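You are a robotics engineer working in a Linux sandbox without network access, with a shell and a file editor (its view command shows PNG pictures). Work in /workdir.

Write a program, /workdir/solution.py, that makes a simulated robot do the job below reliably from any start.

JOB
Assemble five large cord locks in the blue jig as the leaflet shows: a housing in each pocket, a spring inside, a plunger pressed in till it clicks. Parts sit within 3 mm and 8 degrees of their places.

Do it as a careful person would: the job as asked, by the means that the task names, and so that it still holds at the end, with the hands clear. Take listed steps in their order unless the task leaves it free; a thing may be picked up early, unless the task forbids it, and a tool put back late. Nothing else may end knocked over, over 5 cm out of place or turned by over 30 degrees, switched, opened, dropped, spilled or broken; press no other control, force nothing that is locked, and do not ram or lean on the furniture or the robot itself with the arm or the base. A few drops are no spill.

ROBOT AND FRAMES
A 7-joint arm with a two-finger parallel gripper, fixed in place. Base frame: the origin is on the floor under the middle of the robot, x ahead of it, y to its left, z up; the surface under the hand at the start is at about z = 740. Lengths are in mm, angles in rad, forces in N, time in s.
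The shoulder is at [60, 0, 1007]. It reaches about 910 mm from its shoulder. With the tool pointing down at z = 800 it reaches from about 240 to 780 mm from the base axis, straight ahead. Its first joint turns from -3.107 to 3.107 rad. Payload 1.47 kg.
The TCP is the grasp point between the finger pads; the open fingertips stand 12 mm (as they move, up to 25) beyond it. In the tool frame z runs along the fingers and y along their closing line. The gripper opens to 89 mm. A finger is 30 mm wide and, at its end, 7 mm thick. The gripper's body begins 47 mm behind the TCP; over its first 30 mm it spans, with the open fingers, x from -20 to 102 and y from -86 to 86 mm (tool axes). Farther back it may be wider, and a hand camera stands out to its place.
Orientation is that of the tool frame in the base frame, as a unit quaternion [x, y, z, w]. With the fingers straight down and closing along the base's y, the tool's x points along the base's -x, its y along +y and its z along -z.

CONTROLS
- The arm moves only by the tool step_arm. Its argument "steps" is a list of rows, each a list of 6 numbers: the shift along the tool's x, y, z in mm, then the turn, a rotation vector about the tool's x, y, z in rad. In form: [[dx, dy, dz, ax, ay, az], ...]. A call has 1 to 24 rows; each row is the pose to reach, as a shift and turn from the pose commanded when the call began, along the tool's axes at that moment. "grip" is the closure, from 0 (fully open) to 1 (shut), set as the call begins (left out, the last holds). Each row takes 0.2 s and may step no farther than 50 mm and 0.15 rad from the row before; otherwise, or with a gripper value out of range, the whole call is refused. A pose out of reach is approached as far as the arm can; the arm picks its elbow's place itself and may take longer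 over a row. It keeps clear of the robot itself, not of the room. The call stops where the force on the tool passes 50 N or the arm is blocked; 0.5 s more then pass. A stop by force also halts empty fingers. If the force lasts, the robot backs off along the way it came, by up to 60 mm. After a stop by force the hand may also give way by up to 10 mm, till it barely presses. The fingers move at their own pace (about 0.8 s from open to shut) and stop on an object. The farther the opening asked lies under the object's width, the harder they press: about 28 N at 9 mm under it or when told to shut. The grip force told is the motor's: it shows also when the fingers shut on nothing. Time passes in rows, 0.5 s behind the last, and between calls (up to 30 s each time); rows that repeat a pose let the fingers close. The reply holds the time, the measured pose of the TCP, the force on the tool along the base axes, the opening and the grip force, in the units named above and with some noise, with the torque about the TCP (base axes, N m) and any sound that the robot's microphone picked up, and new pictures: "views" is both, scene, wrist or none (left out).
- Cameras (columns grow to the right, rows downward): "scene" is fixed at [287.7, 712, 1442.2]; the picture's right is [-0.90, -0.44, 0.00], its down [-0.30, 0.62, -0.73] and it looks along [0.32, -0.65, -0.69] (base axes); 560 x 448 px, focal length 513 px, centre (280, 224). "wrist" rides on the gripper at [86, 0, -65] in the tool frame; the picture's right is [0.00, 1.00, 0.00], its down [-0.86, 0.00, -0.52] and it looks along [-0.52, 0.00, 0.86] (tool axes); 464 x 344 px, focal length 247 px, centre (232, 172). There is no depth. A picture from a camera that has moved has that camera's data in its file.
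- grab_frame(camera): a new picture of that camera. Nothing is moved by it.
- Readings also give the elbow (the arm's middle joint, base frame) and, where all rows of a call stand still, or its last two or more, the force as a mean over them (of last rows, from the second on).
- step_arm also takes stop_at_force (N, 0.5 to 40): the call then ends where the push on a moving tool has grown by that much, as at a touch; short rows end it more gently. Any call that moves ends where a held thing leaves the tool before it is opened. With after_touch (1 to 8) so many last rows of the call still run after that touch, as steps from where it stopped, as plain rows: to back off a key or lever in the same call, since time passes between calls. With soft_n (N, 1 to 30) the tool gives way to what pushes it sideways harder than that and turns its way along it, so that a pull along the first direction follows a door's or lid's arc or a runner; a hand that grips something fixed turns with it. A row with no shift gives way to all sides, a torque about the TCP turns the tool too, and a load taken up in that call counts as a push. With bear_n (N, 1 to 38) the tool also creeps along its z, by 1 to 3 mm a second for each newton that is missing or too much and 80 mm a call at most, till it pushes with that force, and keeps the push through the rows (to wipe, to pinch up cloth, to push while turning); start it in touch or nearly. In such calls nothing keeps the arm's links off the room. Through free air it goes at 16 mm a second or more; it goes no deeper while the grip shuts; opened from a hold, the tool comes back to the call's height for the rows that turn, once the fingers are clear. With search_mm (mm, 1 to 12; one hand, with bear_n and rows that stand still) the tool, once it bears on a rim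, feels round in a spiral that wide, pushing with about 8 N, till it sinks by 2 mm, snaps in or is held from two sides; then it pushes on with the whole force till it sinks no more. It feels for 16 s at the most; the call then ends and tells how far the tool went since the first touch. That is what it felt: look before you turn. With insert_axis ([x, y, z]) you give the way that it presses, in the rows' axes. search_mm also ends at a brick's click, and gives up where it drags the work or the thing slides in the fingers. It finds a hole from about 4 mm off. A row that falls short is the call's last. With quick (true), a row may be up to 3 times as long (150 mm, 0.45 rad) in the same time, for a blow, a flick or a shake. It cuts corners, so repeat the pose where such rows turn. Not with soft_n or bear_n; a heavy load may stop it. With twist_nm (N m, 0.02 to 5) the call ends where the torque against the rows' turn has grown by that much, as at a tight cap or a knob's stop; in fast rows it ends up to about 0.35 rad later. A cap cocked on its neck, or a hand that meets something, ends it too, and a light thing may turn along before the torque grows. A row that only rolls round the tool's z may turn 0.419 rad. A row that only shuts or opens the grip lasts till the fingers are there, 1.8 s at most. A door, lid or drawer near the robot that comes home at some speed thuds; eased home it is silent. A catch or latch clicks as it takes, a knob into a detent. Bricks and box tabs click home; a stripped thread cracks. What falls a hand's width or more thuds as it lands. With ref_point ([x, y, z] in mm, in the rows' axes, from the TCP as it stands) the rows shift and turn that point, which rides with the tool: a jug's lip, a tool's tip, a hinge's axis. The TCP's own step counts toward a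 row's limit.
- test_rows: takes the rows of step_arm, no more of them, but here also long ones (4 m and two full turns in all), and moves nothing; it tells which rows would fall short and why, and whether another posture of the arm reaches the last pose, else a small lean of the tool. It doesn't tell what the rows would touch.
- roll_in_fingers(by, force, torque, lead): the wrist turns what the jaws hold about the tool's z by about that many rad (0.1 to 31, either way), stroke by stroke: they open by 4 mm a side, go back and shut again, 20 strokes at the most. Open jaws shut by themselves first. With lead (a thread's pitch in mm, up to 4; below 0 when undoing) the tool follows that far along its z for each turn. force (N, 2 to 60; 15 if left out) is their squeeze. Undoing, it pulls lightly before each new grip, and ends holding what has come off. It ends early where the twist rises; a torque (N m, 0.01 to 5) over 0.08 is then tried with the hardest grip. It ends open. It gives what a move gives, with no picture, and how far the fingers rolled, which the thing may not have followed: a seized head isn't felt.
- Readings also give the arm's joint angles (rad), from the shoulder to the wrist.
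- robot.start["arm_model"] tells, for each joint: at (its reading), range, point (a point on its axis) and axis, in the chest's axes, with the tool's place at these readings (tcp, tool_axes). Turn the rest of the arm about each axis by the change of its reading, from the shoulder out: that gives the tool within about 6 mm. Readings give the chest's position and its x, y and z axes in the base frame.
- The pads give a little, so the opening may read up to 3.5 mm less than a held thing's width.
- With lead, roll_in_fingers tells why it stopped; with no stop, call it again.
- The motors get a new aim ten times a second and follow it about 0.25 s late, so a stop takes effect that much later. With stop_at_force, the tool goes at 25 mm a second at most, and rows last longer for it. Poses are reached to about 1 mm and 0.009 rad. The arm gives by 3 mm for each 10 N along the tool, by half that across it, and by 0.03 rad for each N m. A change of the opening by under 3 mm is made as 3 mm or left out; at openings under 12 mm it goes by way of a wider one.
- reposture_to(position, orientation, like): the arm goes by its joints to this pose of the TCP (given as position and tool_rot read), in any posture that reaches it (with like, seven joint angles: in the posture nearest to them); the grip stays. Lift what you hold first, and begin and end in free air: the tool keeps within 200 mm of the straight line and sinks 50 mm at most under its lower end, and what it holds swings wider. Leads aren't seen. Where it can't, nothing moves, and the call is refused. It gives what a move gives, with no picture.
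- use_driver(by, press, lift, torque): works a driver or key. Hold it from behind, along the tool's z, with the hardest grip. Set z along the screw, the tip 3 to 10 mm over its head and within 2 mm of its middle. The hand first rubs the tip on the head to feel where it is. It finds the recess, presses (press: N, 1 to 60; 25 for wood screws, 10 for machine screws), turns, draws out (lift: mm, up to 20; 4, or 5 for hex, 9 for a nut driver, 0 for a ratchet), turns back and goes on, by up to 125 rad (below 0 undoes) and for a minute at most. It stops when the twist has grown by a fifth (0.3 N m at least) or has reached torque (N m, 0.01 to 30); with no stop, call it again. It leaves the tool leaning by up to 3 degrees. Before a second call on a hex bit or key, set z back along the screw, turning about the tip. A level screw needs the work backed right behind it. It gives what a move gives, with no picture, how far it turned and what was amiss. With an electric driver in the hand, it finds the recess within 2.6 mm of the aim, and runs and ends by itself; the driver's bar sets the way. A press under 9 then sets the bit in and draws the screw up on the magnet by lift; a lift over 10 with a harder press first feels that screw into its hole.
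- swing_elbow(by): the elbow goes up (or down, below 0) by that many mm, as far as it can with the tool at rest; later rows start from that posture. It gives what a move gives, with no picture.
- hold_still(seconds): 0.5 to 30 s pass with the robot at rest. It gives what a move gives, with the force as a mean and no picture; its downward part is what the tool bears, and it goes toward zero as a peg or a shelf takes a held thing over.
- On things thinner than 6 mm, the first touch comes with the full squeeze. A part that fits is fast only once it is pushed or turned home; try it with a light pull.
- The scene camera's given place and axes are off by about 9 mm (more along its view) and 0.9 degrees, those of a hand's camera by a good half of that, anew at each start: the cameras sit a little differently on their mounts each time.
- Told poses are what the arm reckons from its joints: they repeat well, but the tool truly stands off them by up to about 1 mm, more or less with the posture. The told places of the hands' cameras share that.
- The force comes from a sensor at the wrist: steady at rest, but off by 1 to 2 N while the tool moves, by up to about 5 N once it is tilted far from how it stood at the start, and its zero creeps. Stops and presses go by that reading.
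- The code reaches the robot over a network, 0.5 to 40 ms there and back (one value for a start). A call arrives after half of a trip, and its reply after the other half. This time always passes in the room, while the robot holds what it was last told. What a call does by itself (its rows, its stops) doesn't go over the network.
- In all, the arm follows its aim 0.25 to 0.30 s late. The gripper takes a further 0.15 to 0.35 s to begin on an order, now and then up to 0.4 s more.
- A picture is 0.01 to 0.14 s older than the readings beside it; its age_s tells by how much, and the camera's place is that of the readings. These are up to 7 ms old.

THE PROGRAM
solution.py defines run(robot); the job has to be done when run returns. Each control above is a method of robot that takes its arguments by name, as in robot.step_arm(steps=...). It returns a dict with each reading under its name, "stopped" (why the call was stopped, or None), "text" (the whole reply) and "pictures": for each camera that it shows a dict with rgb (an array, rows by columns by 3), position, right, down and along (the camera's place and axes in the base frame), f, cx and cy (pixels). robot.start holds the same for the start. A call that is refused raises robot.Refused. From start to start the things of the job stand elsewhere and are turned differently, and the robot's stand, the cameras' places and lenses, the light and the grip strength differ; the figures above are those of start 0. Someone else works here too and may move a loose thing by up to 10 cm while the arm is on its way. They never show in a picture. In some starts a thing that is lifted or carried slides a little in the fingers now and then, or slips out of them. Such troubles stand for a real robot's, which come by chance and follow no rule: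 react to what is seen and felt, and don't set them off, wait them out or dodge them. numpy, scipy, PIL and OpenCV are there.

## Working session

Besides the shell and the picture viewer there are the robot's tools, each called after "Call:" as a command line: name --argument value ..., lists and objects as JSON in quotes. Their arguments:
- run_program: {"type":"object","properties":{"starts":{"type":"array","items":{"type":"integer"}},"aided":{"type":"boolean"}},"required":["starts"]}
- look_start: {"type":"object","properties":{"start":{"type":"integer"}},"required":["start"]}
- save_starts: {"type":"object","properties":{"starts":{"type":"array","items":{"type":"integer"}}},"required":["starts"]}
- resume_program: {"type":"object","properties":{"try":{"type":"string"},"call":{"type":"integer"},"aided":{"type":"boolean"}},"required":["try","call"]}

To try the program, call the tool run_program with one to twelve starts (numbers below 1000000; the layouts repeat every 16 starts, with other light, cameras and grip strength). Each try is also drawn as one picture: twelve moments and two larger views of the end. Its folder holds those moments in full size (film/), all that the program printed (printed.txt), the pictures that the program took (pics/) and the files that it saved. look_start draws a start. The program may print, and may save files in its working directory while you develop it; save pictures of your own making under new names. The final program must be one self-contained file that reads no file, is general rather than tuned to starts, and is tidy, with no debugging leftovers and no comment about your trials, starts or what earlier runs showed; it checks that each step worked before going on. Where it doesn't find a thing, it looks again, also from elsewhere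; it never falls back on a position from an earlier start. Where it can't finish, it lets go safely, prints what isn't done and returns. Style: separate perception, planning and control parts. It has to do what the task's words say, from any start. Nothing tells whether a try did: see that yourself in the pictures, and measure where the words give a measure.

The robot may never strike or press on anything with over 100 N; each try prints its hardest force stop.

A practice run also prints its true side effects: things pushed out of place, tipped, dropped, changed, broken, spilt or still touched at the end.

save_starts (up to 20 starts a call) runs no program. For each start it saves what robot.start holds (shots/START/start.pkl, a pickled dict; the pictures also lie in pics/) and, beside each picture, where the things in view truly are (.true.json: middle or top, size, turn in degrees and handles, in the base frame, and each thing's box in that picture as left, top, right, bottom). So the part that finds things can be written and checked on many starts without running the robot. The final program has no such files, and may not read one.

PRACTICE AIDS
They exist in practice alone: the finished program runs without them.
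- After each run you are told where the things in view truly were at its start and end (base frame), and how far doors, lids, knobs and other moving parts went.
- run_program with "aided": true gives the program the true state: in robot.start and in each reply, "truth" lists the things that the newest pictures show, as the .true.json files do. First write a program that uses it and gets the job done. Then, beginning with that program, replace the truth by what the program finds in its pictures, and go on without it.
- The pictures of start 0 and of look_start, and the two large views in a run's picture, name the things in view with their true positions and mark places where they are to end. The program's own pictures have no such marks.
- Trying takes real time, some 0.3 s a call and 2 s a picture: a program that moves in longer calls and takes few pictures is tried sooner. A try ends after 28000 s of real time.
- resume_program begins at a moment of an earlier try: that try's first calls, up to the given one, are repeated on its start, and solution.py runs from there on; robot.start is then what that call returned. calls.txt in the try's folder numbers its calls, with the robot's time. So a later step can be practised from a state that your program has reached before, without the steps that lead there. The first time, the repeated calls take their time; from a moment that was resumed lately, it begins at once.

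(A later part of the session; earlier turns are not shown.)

View /workdir/v/a.png

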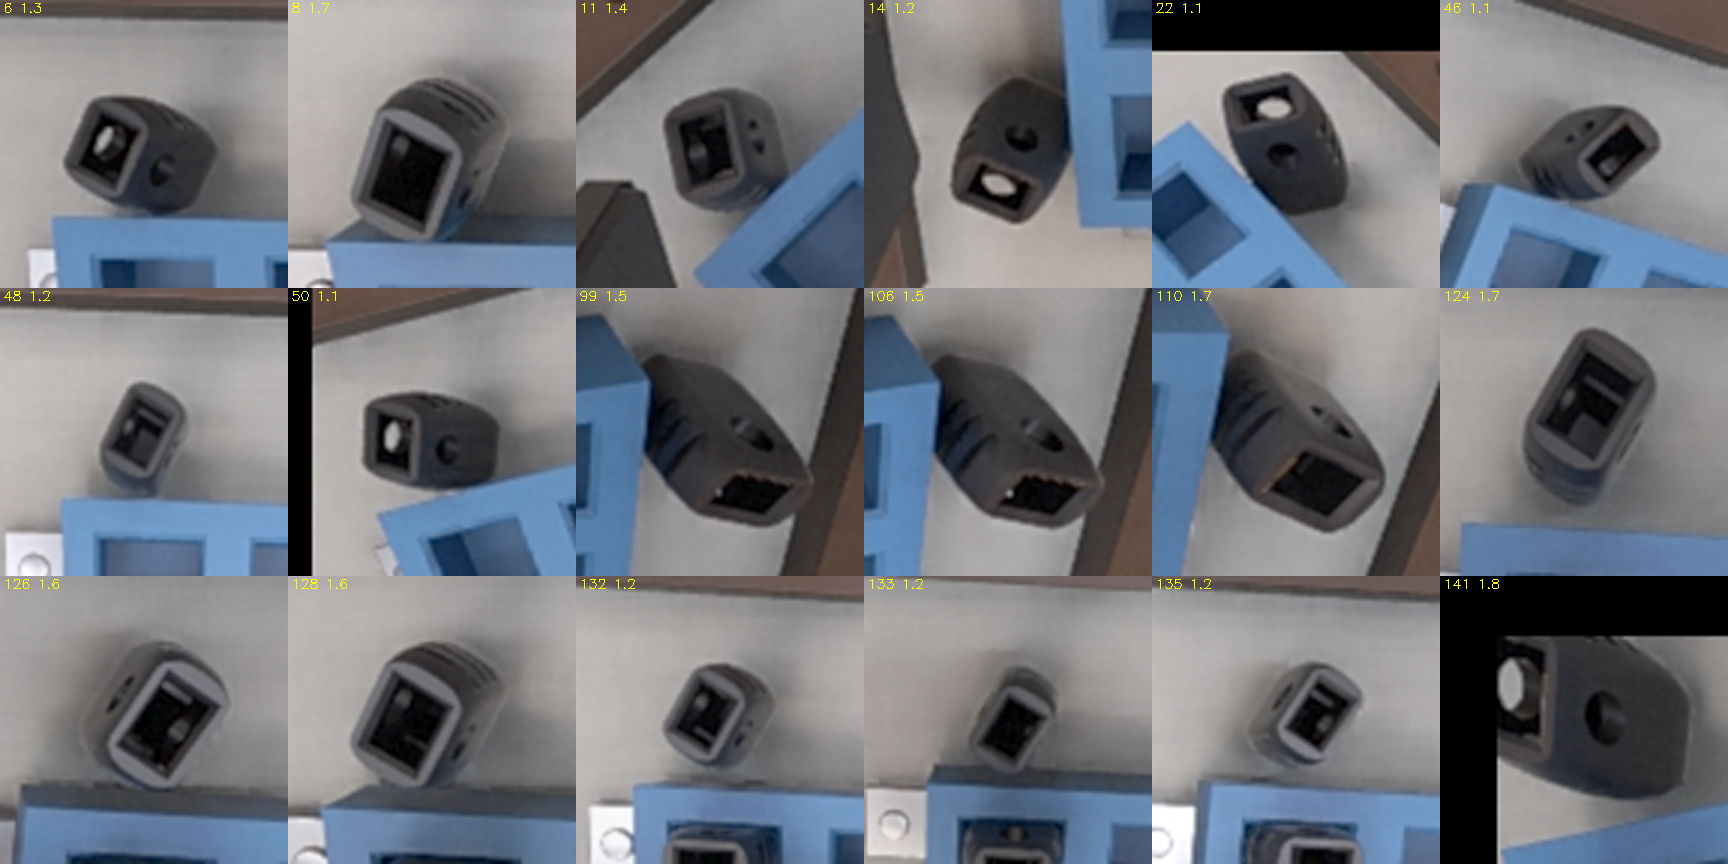

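```bash
cd /workdir && wc -l src/*.py && cat build.sh
```

```text
    16 src/00_head.py
    75 src/10_geometry.py
   178 src/15_shapes.py
   228 src/20_views.py
   122 src/22_jig.py
   194 src/24_bench.py
   226 src/26_parts.py
   124 src/28_world.py
   179 src/30_kinematics.py
   291 src/32_grasps.py
   140 src/40_arm.py
    43 src/45_pilot.py
   136 src/50_handling.py
   250 src/60_job.py
  2202 total
#!/bin/bash
# build.sh [extra.py] : concatenates src/*.py (+ extra) into solution.py ; lib.py is the same without extra
cd /workdir
python3 - "$@" <<'P'
import glob,sys
parts=[open(f).read().strip('\n') for f in sorted(glob.glob('src/*.py'))]
lib='\n\n\n'.join(parts)+'\n'
open('lib.py','w').write(lib)
open('solution.py','w').write(lib+''.join('\n\n'+open(f).read() for f in sys.argv[1:]))
P
```

```bash
cd /workdir && cat src/60_job.py
```

```text
# ======================================================================
# The job
# ======================================================================

JIG_LOOKS = [((0, -40, 220), 0), ((-60, 50, 170), 0), ((-70, -30, 180), 0.8), ((20, -40, 190), 1.6),
             ((60, 50, 170), 0), ((70, -30, 180), -0.8), ((-20, -40, 190), -1.6)]    # eye in the jig's frame, turn
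TRIES = 16                           # for each step at each pocket
SURVEYS = 4                          # searches of the whole bench, for each step


class Job:
    def __init__(self, robot):
        self.robot, self.pilot = robot, Pilot(robot)
        self.arm, self.kinematics = self.pilot.arm, self.pilot.kinematics
        self.bench = self.handler = None
        self.clicked, self.tries = set(), collections.Counter()
        self.surveys = 0             # searches of the whole bench since a part was last seated
        self.failed_poses = []       # of the tool
        self.failed_tries = []       # the action, and where the part lay

    # ---- looking ----

    def find_jig(self):
        """The jig's rough frame from the scene camera, or else from looks around."""
        shoulder = self.kinematics.shoulder
        jig = spot_jig(View(self.robot.start), shoulder)
        for bearing in (0.0, -0.8, 0.8, -1.5, 1.5):
            if jig is not None:
                break
            pose = Pose(shoulder + rot_z(bearing) @ (330, 0, 130), hand_axes(bearing, 0.9))
            joints = self.kinematics.posture(pose)
            if joints is not None and self.arm.swing(pose, joints):
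                jig = spot_jig(View(self.robot.grab_frame(camera="scene")), shoulder) \
                    or spot_jig(self.pilot.picture(), shoulder)
        if jig is None:
            raise Trouble("the jig wasn't found")
        return jig

    def measure_jig(self, jig):
        """The jig's exact frame and the views that gave it; calibrates the hand camera."""
        for _ in range(3):
            relief, away = blind_relief(jig), heading(jig.R[:, 1])
            views = [self.pilot.look(jig([0, 0, JIG_SIZE[2]]), jig(eye), relief, yaw=away - turn) for eye, turn in JIG_LOOKS]
            views = list(filter(None, views))
            if len(views) > 3:
                jig, agreement = calibrate(views, jig, self.pilot.camera)
                log("jig", jig.p, agreement, self.pilot.camera.mount.p)
                if agreement > 0.7:
                    return jig, views
        raise Trouble("the jig couldn't be measured")

    def sweep(self, jig, relief, shift=(0, 0, 0)):
        """Views of the whole bench, row by row."""
        places = [np.add((x, y, 0), shift) for row, y in enumerate((120, -5, -130))
                  for x in (225, 75, -75, -225)[::1 - 2 * (row % 2)]]
        views = [self.pilot.look(jig(place - (0, 20, 0)), jig(place + (0, 0, 250)), relief) for place in places]
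        return list(filter(None, views))

    def search_bench(self):
        """Look into the pockets and over the whole bench again, from other places than before."""
        self.surveys += 1
        for pocket in set(POCKETS) - self.clicked:
            self.look_into(pocket)
        shift = rot_z(2.1 * self.surveys) @ (35, 0, 0)
        self.bench.take_stock(self.sweep(self.bench.jig, self.bench.airspace(), shift), 350)
        log("stock", [(p.kind.name[0], p.pose.p.round(), round(p.score, 2)) for p in self.bench.loose])

    def look_at(self, place, offset, **wishes):
        """A view of the place from that offset: outward, to the left and up."""
        eye = place + rot_z(self.kinematics.outward(place)) @ offset
        return self.pilot.look(place, eye, self.bench.airspace(), **wishes)

    def search_near(self, place, radius=125):
        """Find anew all parts around a place."""
        place = np.r_[place[:2], self.bench.jig.p[2]]
        views = list(filter(None, [self.look_at(place, offset) for offset in ((-35, -65, 230), (50, 0, 230), (-35, 65, 230))]))
        if views:
            self.bench.forget(place, radius)
            found = self.bench.notice(views, place, radius + 10)
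            log("near", [(p.kind.name, p.pose.p, p.score) for p in found])

    def inspect(self, part):
        """Close views of a loose part, with its pose brought up to date from them."""
        place, views, shown = part.pose.p, [], True
        for offset in ((25, 35, 155), (25, -55, 155), (-50, 0, 150)):
            views += filter(None, [self.look_at(place, offset)])
            shown = not views or self.bench.confirm(part, views)
            if views and shown and part.score > SURE[part.kind]:
                break
        if not shown:
            raise Missing(place)
        if views:
            self.bench.notice(views, place, 70, SURE)
        return views

    def look_into(self, pocket):
        """Look straight down into a pocket, and note how many parts are seated there."""
        view = self.look_at(self.bench.seat(SPRING, pocket).p, (0, 0, 155), overhead=True)
        keep("seat", self.arm.reading, ("any", pocket))
        if view is None:
            raise Trouble(f"there is no view of pocket {pocket + 1}")
        self.bench.counts[pocket] = self.bench.count_in(pocket, view)
        return self.bench.counts[pocket]

    # ---- handling ----

    def planner(self, part):
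        return GraspPlanner(self.kinematics, self.bench.relief(without=part), self.failed_poses)

    def shift_part(self, part, pocket):
        """Move a part to its seat, if this pocket is due to get it, or to a better
        place on the table. False if there is no way to take it."""
        bench, handler = self.bench, self.handler
        views = self.inspect(part)
        due = part.kind is KINDS[bench.counts[pocket]]
        move = plan_move(self.planner(part), part, bench.seat(part.kind, pocket) if due else None)
        log(part.kind.name, pocket, part.pose.p, part.score, describe(move, self.kinematics))
        if move is None:
            return False
        stance = part.pose.inverse() * move.part.pose
        try:
            last = handler.hover(move)
            keep("hover", self.arm.reading, move)
            if bench.in_sight(part, last) and not all(bench.confirm(part, some, turned=False) for some in ([last], views + [last])):
                raise Missing(part.pose.p)
            move.part = Part(part.kind, part.pose * stance)
            handler.pick(move)
        except Trouble:
            self.failed_poses.append(move.pick)
            raise
        bench.loose.remove(part)
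        try:
            handler.carry(move)
            handler.lower(move)
        except Trouble:
            if self.arm.held:
                self.failed_poses.append(move.pick)
                handler.put_back(move)
            raise
        handler.let_go(move)
        if not move.target.exact:
            bench.loose.append(Part(part.kind, move.target.pose, part.score))
        elif self.look_into(pocket) <= KINDS.index(part.kind):
            raise Trouble(f"it doesn't show in pocket {pocket + 1}")
        else:
            self.surveys = 0
        if bench.on_jig(part) and bench.nearest_pocket(part) not in self.clicked:
            self.look_into(bench.nearest_pocket(part))
        return True

    def drag_part(self, part, pocket):
        """Draw a part out of a tight spot. False if there is no way to."""
        way = plan_drag(self.planner(part), part)
        log("drag", part.kind.name, part.pose.p, way and (way[1].p - way[0].p, way[0].R[:, 2]))
        if way is None:
            return False
        self.failed_tries.append((self.drag_part, part.pose.p))
        self.failed_poses.append(way[0])
        self.handler.drag(*way)
        self.arm.open_to(30)
        self.search_near(part.pose.p, 70)
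        return True

    def options(self, kind, pocket):
        """What may be done toward seating a part of this kind, as (rank, action, part): clear the jig,
        bring a part, make room around one or draw it out. Doubts and failures set an option back."""
        own = [part for part in self.bench.loose if part.kind is kind]
        for part in self.bench.loose:
            doubt = 20 * max(0.0, SURE[part.kind] - part.score)
            if self.bench.on_jig(part):
                ranks = (0, self.shift_part), (doubt + 3, self.drag_part)
            elif part in own:
                ranks = (doubt + 2 + 4 * self.bench.obstructed(pocket), self.shift_part), (doubt + 6, self.drag_part)
            else:
                ranks = [(doubt + 5, self.shift_part)] if any(part.distance(other.pose.p) < 55 for other in own) else []
            for rank, action in ranks:
                failures = sum(failed == action and part.distance(place) < 8 for failed, place in self.failed_tries)
                yield rank + 2.5 * failures + part.distance(self.arm.pose.p) / 1000, action, part

    def fill(self, kind, pocket):
        """One move toward getting a part of this kind into its seat, or else a search for one."""
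        for rank, action, part in sorted(self.options(kind, pocket), key=lambda option: option[0]):
            if rank > 7.5 + 2 * self.surveys and self.surveys < SURVEYS:
                break
            try:
                if action(part, pocket):
                    return
            except Trouble:
                self.failed_tries.append((action, part.pose.p))
                raise
        if self.surveys < SURVEYS:
            self.search_bench()

    def press(self, pocket):
        if self.handler.press(pocket):
            self.clicked.add(pocket)
        else:
            self.look_into(pocket)
            raise Trouble("the plunger didn't click")

    def next_pocket(self):
        """The pocket that is next in the leaflet's order, or None when there is no more to do."""
        counts = self.bench.counts
        waiting = [k for k in POCKETS if k not in self.clicked and self.tries[k, counts[k]] < TRIES]
        return min(waiting, key=lambda k: (min(counts[k], 2), self.bench.obstructed(k)), default=None)

    def assemble(self):
        jig, views = self.measure_jig(self.find_jig())
        self.arm.open_to(30)
        self.bench = Bench(jig, views + self.sweep(jig, blind_relief(jig)))
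        log("stock", [(p.kind.name[0], round(p.score, 2)) for p in self.bench.loose])
        self.handler = Handler(self.pilot, self.bench)
        for pocket in iter(self.next_pocket, None):
            count = self.bench.counts[pocket]
            self.tries[pocket, count] += 1
            try:
                self.fill(KINDS[count], pocket) if count < len(KINDS) else self.press(pocket)
            except Trouble as trouble:
                if self.arm.held:
                    raise
                print(f"Pocket {pocket + 1}, {KINDS[min(count, 2)].name}: {trouble}; looking again.")
                self.arm.open_to(30)
                self.search_near(trouble.place if isinstance(trouble, Missing) else self.arm.pose.p)
                if not isinstance(trouble, (Missing, Blocked)):
                    self.look_into(pocket)

    def withdraw(self):
        """Let go of whatever is still held, gently, and take the hand clear."""
        arm = self.arm
        if arm.held:
            arm.feel(UP * (TABLE_Z - arm.aim.p[2]), TOUCH, mm=2.0)
            arm.open_to(arm.held + 2 * RELEASE_GAP)
        arm.line(arm.aim.shifted(UP * max(0.0, TABLE_Z + 200 - arm.aim.p[2])))

    def report(self):
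        for pocket in POCKETS:
            if pocket not in self.clicked:
                lacking = [f"no {kind.name}" for kind in KINDS[self.bench.counts[pocket] if self.bench else 0:]]
                print(f"Not done: pocket {pocket + 1} has {', '.join(lacking) or 'a plunger that did not click'}.")
        print(f"{len(self.clicked)} of {len(POCKETS)} cord locks are assembled.")


def run(robot):
    job = Job(robot)
    try:
        job.assemble()
    except (Trouble, robot.Refused) as trouble:
        print(f"Stopped: {trouble}.")
    job.withdraw()
    job.report()
```

```bash
cd /workdir && cat src/00_head.py src/10_geometry.py src/15_shapes.py src/20_views.py
```

```text
"""Assemble five large cord locks in the blue jig (lengths in mm, angles in rad, forces in N).

Perception  finds the jig, calibrates the hand camera on it and on the fingers,
            and fits models of the parts to the pictures.
Planning    picks grasps, places to regrasp and routes, over a height map of the bench.
Control     moves, grips, inserts and presses, and checks each step before the next.
"""

import collections
import itertools
import math
from functools import cached_property, lru_cache

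import cv2
import numpy as np
from scipy.spatial.transform import Rotation
# ======================================================================
# Geometry
# ======================================================================

UP = np.array([0.0, 0.0, 1.0])


def rot(vector):
    """Rotation matrix of a rotation vector."""
    return cv2.Rodrigues(np.asarray(vector, float))[0]


def rotvec(matrix):
    return Rotation.from_matrix(matrix).as_rotvec()


def rot_x(angle):
    return rot([angle, 0, 0])


def rot_y(angle):
    return rot([0, angle, 0])


def rot_z(angle):
    return rot([0, 0, angle])


def unit(vector):
    return vector / np.linalg.norm(vector, axis=-1, keepdims=True)


def heading(vector):
    return math.atan2(vector[1], vector[0])


def wrap(angle, period=2 * math.pi):
    return (angle + period / 2) % period - period / 2


def hand_axes(yaw, tilt=0.0):
    """Tool orientation with the camera's side toward `yaw`; with a positive
    tilt the fingers point that way too and the camera rides on top."""
    return rot_z(yaw) @ rot_y(-tilt) @ np.diag([1.0, -1.0, -1.0])


def box(xs, ys, zs):
    return np.array([[x, y, z] for x in xs for y in ys for z in zs], float)


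class Pose:
    """A rigid placement; `a * b` chains two, `a(points)` moves points."""

    def __init__(self, p=(0, 0, 0), R=np.eye(3)):
        self.p, self.R = np.array(p, float), np.array(R, float)

    def __call__(self, points):
        return np.asarray(points) @ self.R.T + self.p

    def __mul__(self, other):
        return Pose(self(other.p), self.R @ other.R)

    def inverse(self):
        return Pose(-self.p @ self.R, self.R.T)

    def shifted(self, shift):
        return Pose(self.p + shift, self.R)

    def nudged(self, step):
        """Shifted by step[:3] and turned about its own origin by step[3:]."""
        return Pose(self.p + step[:3], rot(step[3:6]) @ self.R)

    def gap(self, other):
        """The step that `nudged` needs to get to the other pose."""
        return np.r_[other.p - self.p, rotvec(other.R @ self.R.T)]
# ======================================================================
# Shapes of the things and of the hand
# ======================================================================

TABLE_Z = 740.0                      # about; the jig's fit gives the true height
JIG_SIZE = (235.6, 39.7, 22.0)
POCKET_XS = (-92.0, -46.0, 0.0, 46.0, 92.0)
POCKETS = range(len(POCKET_XS))
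POCKET_SIZE = (29.8, 18.8)
POCKET_FLOOR = 6.0                   # heights are above the table
POCKET_CHAMFER = 1.5
BAR_SIZE = (230.0, 29.5, 12.0)
PEG_HEIGHT = 18.0
LOW_THINGS, TALL_THINGS = 48, 125    # heights allowed for the things beside the work
MOUTH_HEIGHT = 42.0                  # of a seated housing
PLUNGER_TOP = 54.0                   # of a plunger that rests on its spring
FULL_OPENING = 89.0
FINGER_HALF_WIDTH = 15.7


def loft(rings, power=2.0, count=16):
    """Vertices of stacked superellipses, each (z, half width, half thickness)."""
    t = np.arange(count) * 2 * math.pi / count
    c, s = (np.sign(v) * np.abs(v) ** (2 / power) for v in (np.cos(t), np.sin(t)))
    return np.vstack([np.c_[a * c, b * s, np.full(count, z)] for z, a, b in rings])


def slab(levels, half_thickness):
    """Vertices of a flat piece whose outline is given as (z, half width)."""
    return np.vstack([box((-w, w), (-half_thickness, half_thickness), (z,)) for z, w in levels])


def face_openings(half_thickness, *outlines):
    """The same openings, each a list of (x, z), on both faces of a part."""
    return [(np.insert(np.array(points, float), 1, side * half_thickness, axis=1), np.array([0, side, 0]))
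            for points in outlines for side in (-1, 1)]


def circle(z, radius):
    return [(radius * math.cos(a), z + radius * math.sin(a)) for a in np.arange(12) * math.pi / 6]


class Grip:
    """A way to pinch a part, in the part's frame: the closing line, the width
    along it and the patches of points on which the pads must bear. Only a
    `square` grip, on two opposite faces, fixes how the part sits in the hand."""

    def __init__(self, axis, width, patches, cost=0.0, square=True):
        self.axis, self.width, self.patches, self.cost, self.square = axis, width, patches, cost, square
        self.middle = np.mean([patch.mean(axis=0) for patch in patches], axis=0)


def face_grip(axis, width, first, second, cost=0.0):
    """The grip along axis 0 or 1, on faces of these extents along the two other axes."""
    spans = [np.linspace(low, high, 1 + high - low) for low, high in (first, second)]
    return Grip(np.eye(3)[axis], width, [box(*spans[:axis], (0,), *spans[axis:])], cost)


class Kind:
    """A kind of part, as convex pieces about its middle: x is its width, y its
    thickness and z points up in the finished lock."""

    def __init__(self, name, pieces, openings, rests, grips, seat, drop):
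        self.name, self.pieces, self.grips = name, pieces, grips
        self.vertices, self.bulk = np.vstack(pieces), pieces[:2]
        self.size = np.ptp(self.vertices, axis=0)
        self.openings = openings     # the rim and the outward normal of each
        self.rests = rests           # the orientations in which it can rest, the likeliest first
        self.seat = seat             # the height of its middle in the jig
        self.drop = drop             # from how far above that it slides home by itself

    def lift(self, R):
        """How high its middle is when it rests in this orientation."""
        return -(self.vertices @ R[2]).min()

    def yaws(self, rest):
        """Turns about the vertical that make it look different in this orientation."""
        standing = abs(rest[2, 2]) > 0.5
        if self is SPRING:
            return [0.0] if standing else np.arange(12) * math.pi / 12
        return np.arange(10 if standing else 20) * math.pi / 10


UPRIGHT, ON_FACE, ON_EDGE, UPSIDE_DOWN = np.eye(3), rot_x(math.pi / 2), rot_y(math.pi / 2), rot_x(math.pi)

HOUSING = Kind(
    "housing",
    [loft([(-18, 8.6, 6.1), (-15, 10.8, 7.9), (-10, 12.95, 8.45), (-4, 13.9, 8.85), (2, 14.1, 8.95),
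           (8, 13.65, 8.95), (14, 12.0, 8.55), (18, 10.5, 7.5)], power=4.4, count=24)],
    openings=[(box((-8.3, 8.3), (-6.2, 6.2), (18,)), UP)] + face_openings(8.9, circle(7.5, 4.45)),
    rests=[UPRIGHT, ON_FACE, ON_EDGE, UPSIDE_DOWN],
    grips=[face_grip(1, 17.9, (-7, 7), (-5, 10)), face_grip(0, 28.2, (-4, 4), (-5, 6), 0.3)],
    seat=24.0, drop=5.0)
SPRING = Kind(
    "spring",
    [loft([(-9, 4.4, 4.4), (9, 4.4, 4.4)])],
    openings=[],
    rests=[UPRIGHT, ON_FACE],
    grips=[Grip(np.eye(3)[0], 8.8, [box((0,), (0,), np.arange(-9, 9.1, 0.5))])],
    seat=18.0, drop=26.0)
PLUNGER = Kind(
    "plunger",
    [slab([(15.4, 2.6), (14.5, 5.7), (13.3, 6.55), (-10.4, 6.55)], 4.35),
     loft([(-10.4, 2.35, 2.35), (-13.5, 2.35, 2.35), (-15.4, 1.25, 1.25)], count=8),
     slab([(-8, 6.55), (-10.4, 6.9)], 4.35)],
    openings=face_openings(4.35, circle(-0.55, 4.35), [(x, z) for x in (-4.35, 4.35) for z in (6.5, 11.4)]),
    rests=[ON_FACE, ON_EDGE, UPRIGHT, UPSIDE_DOWN],
    grips=[face_grip(0, 13.7, (-4, 4), (-10, 13)), face_grip(1, 8.7, (-6, 6), (-10, 14))],
    seat=38.6, drop=7.0)
KINDS = (HOUSING, SPRING, PLUNGER)   # in the leaflet's order


class Part:
    def __init__(self, kind, pose, score=0.0):
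        self.kind, self.pose, self.score = kind, pose, score

    @property
    def vertices(self):
        return self.pose(self.kind.vertices)

    @property
    def lying(self):
        return abs(self.pose.R[2, 2]) < 0.7

    def end_for_end(self):
        """The part the other way round, with its body in the same place."""
        return Part(self.kind, self.pose * Pose([0, 0, 5 if self.kind is PLUNGER else 0], UPSIDE_DOWN))

    def distance(self, point):
        return float(np.linalg.norm((self.pose.p - point)[:2]))


def finger_reach(opening):
    """How far the fingertips stand beyond the TCP: they move on an arc."""
    return float(np.interp(opening, (0, 8, 18, 27, 36, 50, 60, 70, 80, 88.8),
                           (23.3, 23.85, 24.06, 23.87, 23.3, 21.7, 19.9, 17.53, 14.5, 11.16)))


def finger_pieces(opening):
    """Convex pieces of both fingers in the tool frame: plate, pad, rib and link."""
    w = FINGER_HALF_WIDTH
    pieces = [box((-w, w), (1.5, 6.8), (-1.2, -42)),
              np.vstack([box((0.8 - w, w - 0.8), (0, 1.5), (-2.5, -39)), box((2.8 - w, w - 2.8), (0, 1.5), (0,))]),
              box((-7.7, 7.7), (6.8, 13.8), (-10.3, -42)),
              np.vstack([box((-19, 19), (4, 18), (-41,)), box((-19, 19), (-6, 26), (-80,))])]
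    root = np.array([0, 0.1 + 0.502 * opening, finger_reach(opening)])
    return [(piece + root) * (1, side, 1) for side in (-1, 1) for piece in pieces]


def box_skin(xs, ys, zs, step):
    """Points that cover the faces of a box."""
    axes = [np.linspace(a, b, max(2, math.ceil(abs(b - a) / step) + 1)) for a, b in (xs, ys, zs)]
    points = box(*axes)
    return points[np.any([(points[:, i] == a[0]) | (points[:, i] == a[-1]) for i, a in enumerate(axes)], axis=0)]


@lru_cache(maxsize=64)
def finger_points(opening, step=2.5):
    """Points on the ends of the fingers, in the tool frame."""
    w = FINGER_HALF_WIDTH
    one = np.vstack([box_skin((-w, w), (0, 7), (0, -30), step), box_skin((-8, 8), (7, 14), (-10, -30), step)])
    one += (0, 0.502 * opening, finger_reach(opening))
    return np.vstack([one, one * (1, -1, 1)])


@lru_cache(maxsize=64)
def body_points(opening):
    """Points on the rest of the hand and on its camera, in the tool frame."""
    root, wide, tip = opening / 2 + 20, max(opening / 2 + 42, 56), finger_reach(opening)
    return np.vstack([box_skin((-19, 19), (-root, root), (tip - 30, -47), 12),
                      box_skin((-22, 22), (-wide, wide), (-47, -77), 15),
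                      box_skin((-40, 40), (-58, 58), (-77, -160), 20),
                      box_skin((-15, 15), (-17, 17), (-30, 0), 10) @ rot_y(-0.54).T + (86, 0, -65),
                      box_skin((40, 95), (-8, 8), (-90, -135), 15)])


def hand_points(opening, step=2.5):
    return np.vstack([finger_points(opening, step), body_points(opening)])
# ======================================================================
# Perception: pictures and outlines
# ======================================================================

def sample(image, uv, outside=0.0, border=cv2.BORDER_CONSTANT):
    """The image's values at points of any array shape."""
    flat = np.asarray(uv, np.float32).reshape(-1, 2)
    grid = np.zeros((-(-max(len(flat), 1) // 256) * 256, 2), np.float32)
    grid[:len(flat)] = flat
    values = cv2.remap(image, grid.reshape(-1, 256, 2), None, cv2.INTER_LINEAR,
                       borderMode=border, borderValue=outside)
    return values.ravel()[:len(flat)].reshape(np.shape(uv)[:-1])


def disc(size):
    return cv2.getStructuringElement(cv2.MORPH_ELLIPSE, (size, size))


def ramp(values, zero, one):
    return np.clip((values - zero) / (one - zero), 0, 1).astype(np.float32)


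def paint_hull(image, uv, value):
    cv2.fillConvexPoly(image, cv2.convexHull(np.round(np.asarray(uv) * 16).astype(np.int32)), value, cv2.LINE_8, 4)


class Camera:
    """The hand camera's place on the tool: as told at first, then as calibrated."""

    def __init__(self, start):
        self.mount = tool_pose(start).inverse() * camera_pose(start["pictures"]["wrist"])


def tool_pose(reading):
    return Pose(reading["position"], Rotation.from_quat(reading["tool_rot"]).as_matrix())


def camera_pose(picture):
    axes = np.c_[picture["right"], picture["down"], picture["along"]]
    return Pose(picture["position"], Rotation.from_matrix(axes).as_matrix())


class View:
    """A picture, the place it was taken from and the maps made from it.
    With a `camera` it is the hand camera's picture, else the scene camera's."""

    def __init__(self, reading, camera=None):
        picture = reading["pictures"]["wrist" if camera else "scene"]
        self.rgb, self.f, self.size = picture["rgb"], picture["f"], picture["rgb"].shape[1::-1]
        self.centre = np.array([picture["cx"], picture["cy"]]) - 0.5
        self.camera, self.told = camera, camera_pose(picture)
        self.tool, self.opening = tool_pose(reading), reading["opening"]

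    @property
    def pose(self):
        return self.tool * self.camera.mount if self.camera else self.told

    def project(self, points, pose=None):
        pose = pose or self.pose
        local = (points - pose.p) @ pose.R
        return local[..., :2] / np.maximum(local[..., 2:], 5.0) * self.f + self.centre

    def on_plane(self, uv, z):
        """The points at height z that these pixels show."""
        pose = self.pose
        rays = np.c_[(uv - self.centre) / self.f, np.ones(len(uv))] @ pose.R.T
        return pose.p + rays * ((z - pose.p[2]) / np.minimum(rays[:, 2], -1e-3))[:, None]

    def homography(self, origin, x_step, y_step):
        """From the cells of a flat grid to pixels."""
        pose = self.pose
        lens = np.array([[self.f, 0, self.centre[0]], [0, self.f, self.centre[1]], [0, 0, 1]])
        return lens @ pose.R.T @ np.c_[x_step, y_step, origin - pose.p]

    def scale(self, point):
        """Pixels to a mm at that point."""
        pose = self.pose
        return self.f / max((point - pose.p) @ pose.R[:, 2], 20.0)

    @cached_property
    def unmasked(self):
        """1 where the hand hides nothing."""
        mask = np.ones(self.rgb.shape[:2], np.uint8)
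        if self.camera:
            for piece in finger_pieces(self.opening):
                paint_hull(mask, self.project(piece, self.camera.mount), 0)
        return cv2.erode(mask, disc(5)).astype(np.float32)

    @cached_property
    def table_colour(self):
        """The bare table's colour all over the picture, at a quarter of its size."""
        small = cv2.resize(self.rgb.astype(np.float32) + 1, None, fx=0.25, fy=0.25, interpolation=cv2.INTER_AREA)
        value = small.max(axis=2)
        pale = (small.min(axis=2) > 0.62 * value) & (value > 0.7 * np.percentile(value, 70))
        typical = np.median(small[pale] if pale.any() else small.reshape(-1, 3), axis=0)
        share = small / typical
        bare = (np.ptp(share, axis=2) < 0.12) & (share.mean(axis=2) > 0.7) & (share.mean(axis=2) < 1.4)
        weight = cv2.GaussianBlur(bare.astype(np.float32), (0, 0), 7)[..., None]
        return (cv2.GaussianBlur(small * bare[..., None], (0, 0), 7) + 0.03 * typical) / (weight + 0.03)

    @property
    def colour(self):
        """The picture as shares of the table's colour nearby."""
        return (self.rgb.astype(np.float32) + 1) / cv2.resize(self.table_colour, self.size)

    @cached_property
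    def value(self):
        return self.colour.max(axis=2)

    @property
    def blueness(self):
        red, _, blue = cv2.split(self.colour)
        return blue - red

    @property
    def redness(self):
        return -cv2.GaussianBlur(self.blueness, (0, 0), 0.8) / (cv2.GaussianBlur(self.value, (0, 0), 0.8) + 0.1)

    @property
    def dark(self):
        """1 for black plastic, 0 for table, wood and jig."""
        redness = self.redness
        return ramp(self.value, 0.8, 0.56) * ramp(redness, 0.13, 0.05) * ramp(redness, -0.42, -0.26)

    @cached_property
    def lines(self):
        """How densely fine lines, light or dark, cover the picture."""
        grey = cv2.GaussianBlur(self.colour.mean(axis=2), (0, 0), 0.5)
        smooth = cv2.medianBlur(grey, 5)
        fine = np.abs(grey - smooth)
        grain = 2.5 * np.median(fine)
        return np.minimum(cv2.GaussianBlur(ramp(fine, grain, grain + 0.04), (0, 0), 1.2) * ramp(smooth, 0.33, 0.48), 0.8)

    @property
    def wire(self):
        """1 for the coils of a spring."""
        return ramp(self.lines, 0.3, 0.6)

    @cached_property
    def lightness(self):
        """Rises from black plastic to anything else, dark wood too."""
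        return self.value + np.abs(self.blueness)

    @property
    def stuff(self):
        """1 where something other than the table shows, be it lit or shaded."""
        colour = cv2.GaussianBlur(self.colour, (0, 0), 1.0)
        odd = (colour.max(axis=2) < 0.45) | (np.ptp(colour, axis=2) > 0.24 * colour.max(axis=2)) | (self.wire > 0.6)
        return cv2.morphologyEx(odd.astype(np.float32), cv2.MORPH_CLOSE, disc(19))

    @cached_property
    def blue(self):
        r, g, b = cv2.split(cv2.GaussianBlur(self.colour, (0, 0), 0.7))
        return ((b - r > 0.35 * b) & (b - r > 0.12) & (b > g)).astype(np.uint8)


def outline(pieces, spacing):
    """Points on the joint outline of projected convex pieces. Each lies between
    vertices i and j (counted through all pieces), the share w along; returns
    i, j, w and the outward normals."""
    hulls = []
    for uv in pieces:
        order = cv2.convexHull(uv.astype(np.float32), returnPoints=False)[:, 0]
        sides = np.roll(uv[order], -1, axis=0) - uv[order]
        lengths = np.linalg.norm(sides, axis=1) + 1e-9
        hulls.append((order, lengths, np.c_[sides[:, 1], -sides[:, 0]] / lengths[:, None]))
    found, first = [], 0
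    for uv, (order, lengths, normals) in zip(pieces, hulls):
        ends = np.cumsum(lengths)
        along = np.arange(spacing / 2, ends[-1], spacing)
        side = np.searchsorted(ends, along)
        i, j, w = order[side], np.roll(order, -1)[side], (1 - (ends[side] - along) / lengths[side])[:, None]
        probes = uv[i] * (1 - w) + uv[j] * w + 0.7 * normals[side]
        free = np.ones(len(side), bool)
        for other, (other_order, _, other_normals) in zip(pieces, hulls):
            if other is not uv:
                free &= (probes @ other_normals.T - (other[other_order] * other_normals).sum(axis=1)).max(axis=1) > 0
        found.append((i[free] + first, j[free] + first, w[free], normals[side][free]))
        first += len(uv)
    return [np.concatenate(column) for column in zip(*found)]


def outline_points(view, pieces, spacing, pose=None):
    """The points of the pieces that make their outline, and its normals."""
    i, j, w, normals = outline([view.project(piece, pose) for piece in pieces], spacing)
    vertices = np.vstack(pieces)
    return vertices[i] * (1 - w) + vertices[j] * w, normals


def find_edges(image, uv, normals, reach):
    """Where the image rises most along each normal, within `reach` pixels, and how steeply."""
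    steps = np.arange(-reach - 1, reach + 1.01, 0.5)
    across = normals[:, ::-1] * (-1, 1)
    lines = uv[:, None] + normals[:, None] * steps[:, None]
    profile = sum(sample(image, lines + k * across[:, None], np.nan) for k in (-1, 0, 1)) / 3
    slope, steps = np.nan_to_num(profile[:, 2:] - profile[:, :-2]), steps[2:-2]
    before, middle, after = slope[:, :-2], slope[:, 1:-1], slope[:, 2:]
    merit = np.where((middle >= after) & (middle > before), middle * np.exp(-0.6 * (steps / reach) ** 2), 0)
    best = merit.argmax(axis=1)
    a, b, c = (values[np.arange(len(uv)), best] for values in (before, middle, after))
    offset = steps[best] + np.clip(0.25 * (a - c) / np.minimum(a - 2 * b + c, -1e-6), -0.25, 0.25)
    return uv + normals * offset[:, None], np.where(merit.max(axis=1, initial=0) > 0, b, 0)


class EdgeMatch:
    """Points of a model, each with the edge that was found near it in a view."""

    def __init__(self, view, points, uv, normals, image, reach, least):
        found, strength = find_edges(image, uv, normals, reach)
        good = strength > least
        self.view, self.points, self.normals, self.found = view, points[good], normals[good], found[good]
        self.asked = len(points)

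    def errors(self, pose, camera=None):
        return ((self.view.project(pose(self.points), camera) - self.found) * self.normals).sum(axis=1)


def solve(errors, start, spread, stiffness=1e-3):
    """Robust least squares by a few Gauss-Newton steps. Errors well over `spread`
    count little; each unknown times its `stiffness` counts as one more error."""
    x = np.array(start, float)
    pull = np.diag(np.broadcast_to(stiffness, x.shape) ** 2.0)
    for _ in range(4):
        now = errors(x)
        slopes = np.array([(errors(x + 1e-4 * step) - now) / 1e-4 for step in np.eye(len(x))]).T
        weight = 1 / (1 + (now / spread) ** 2)
        x -= np.linalg.solve(slopes.T * weight @ slopes + pull, slopes.T @ (weight * now) + pull @ x)
    return x
```

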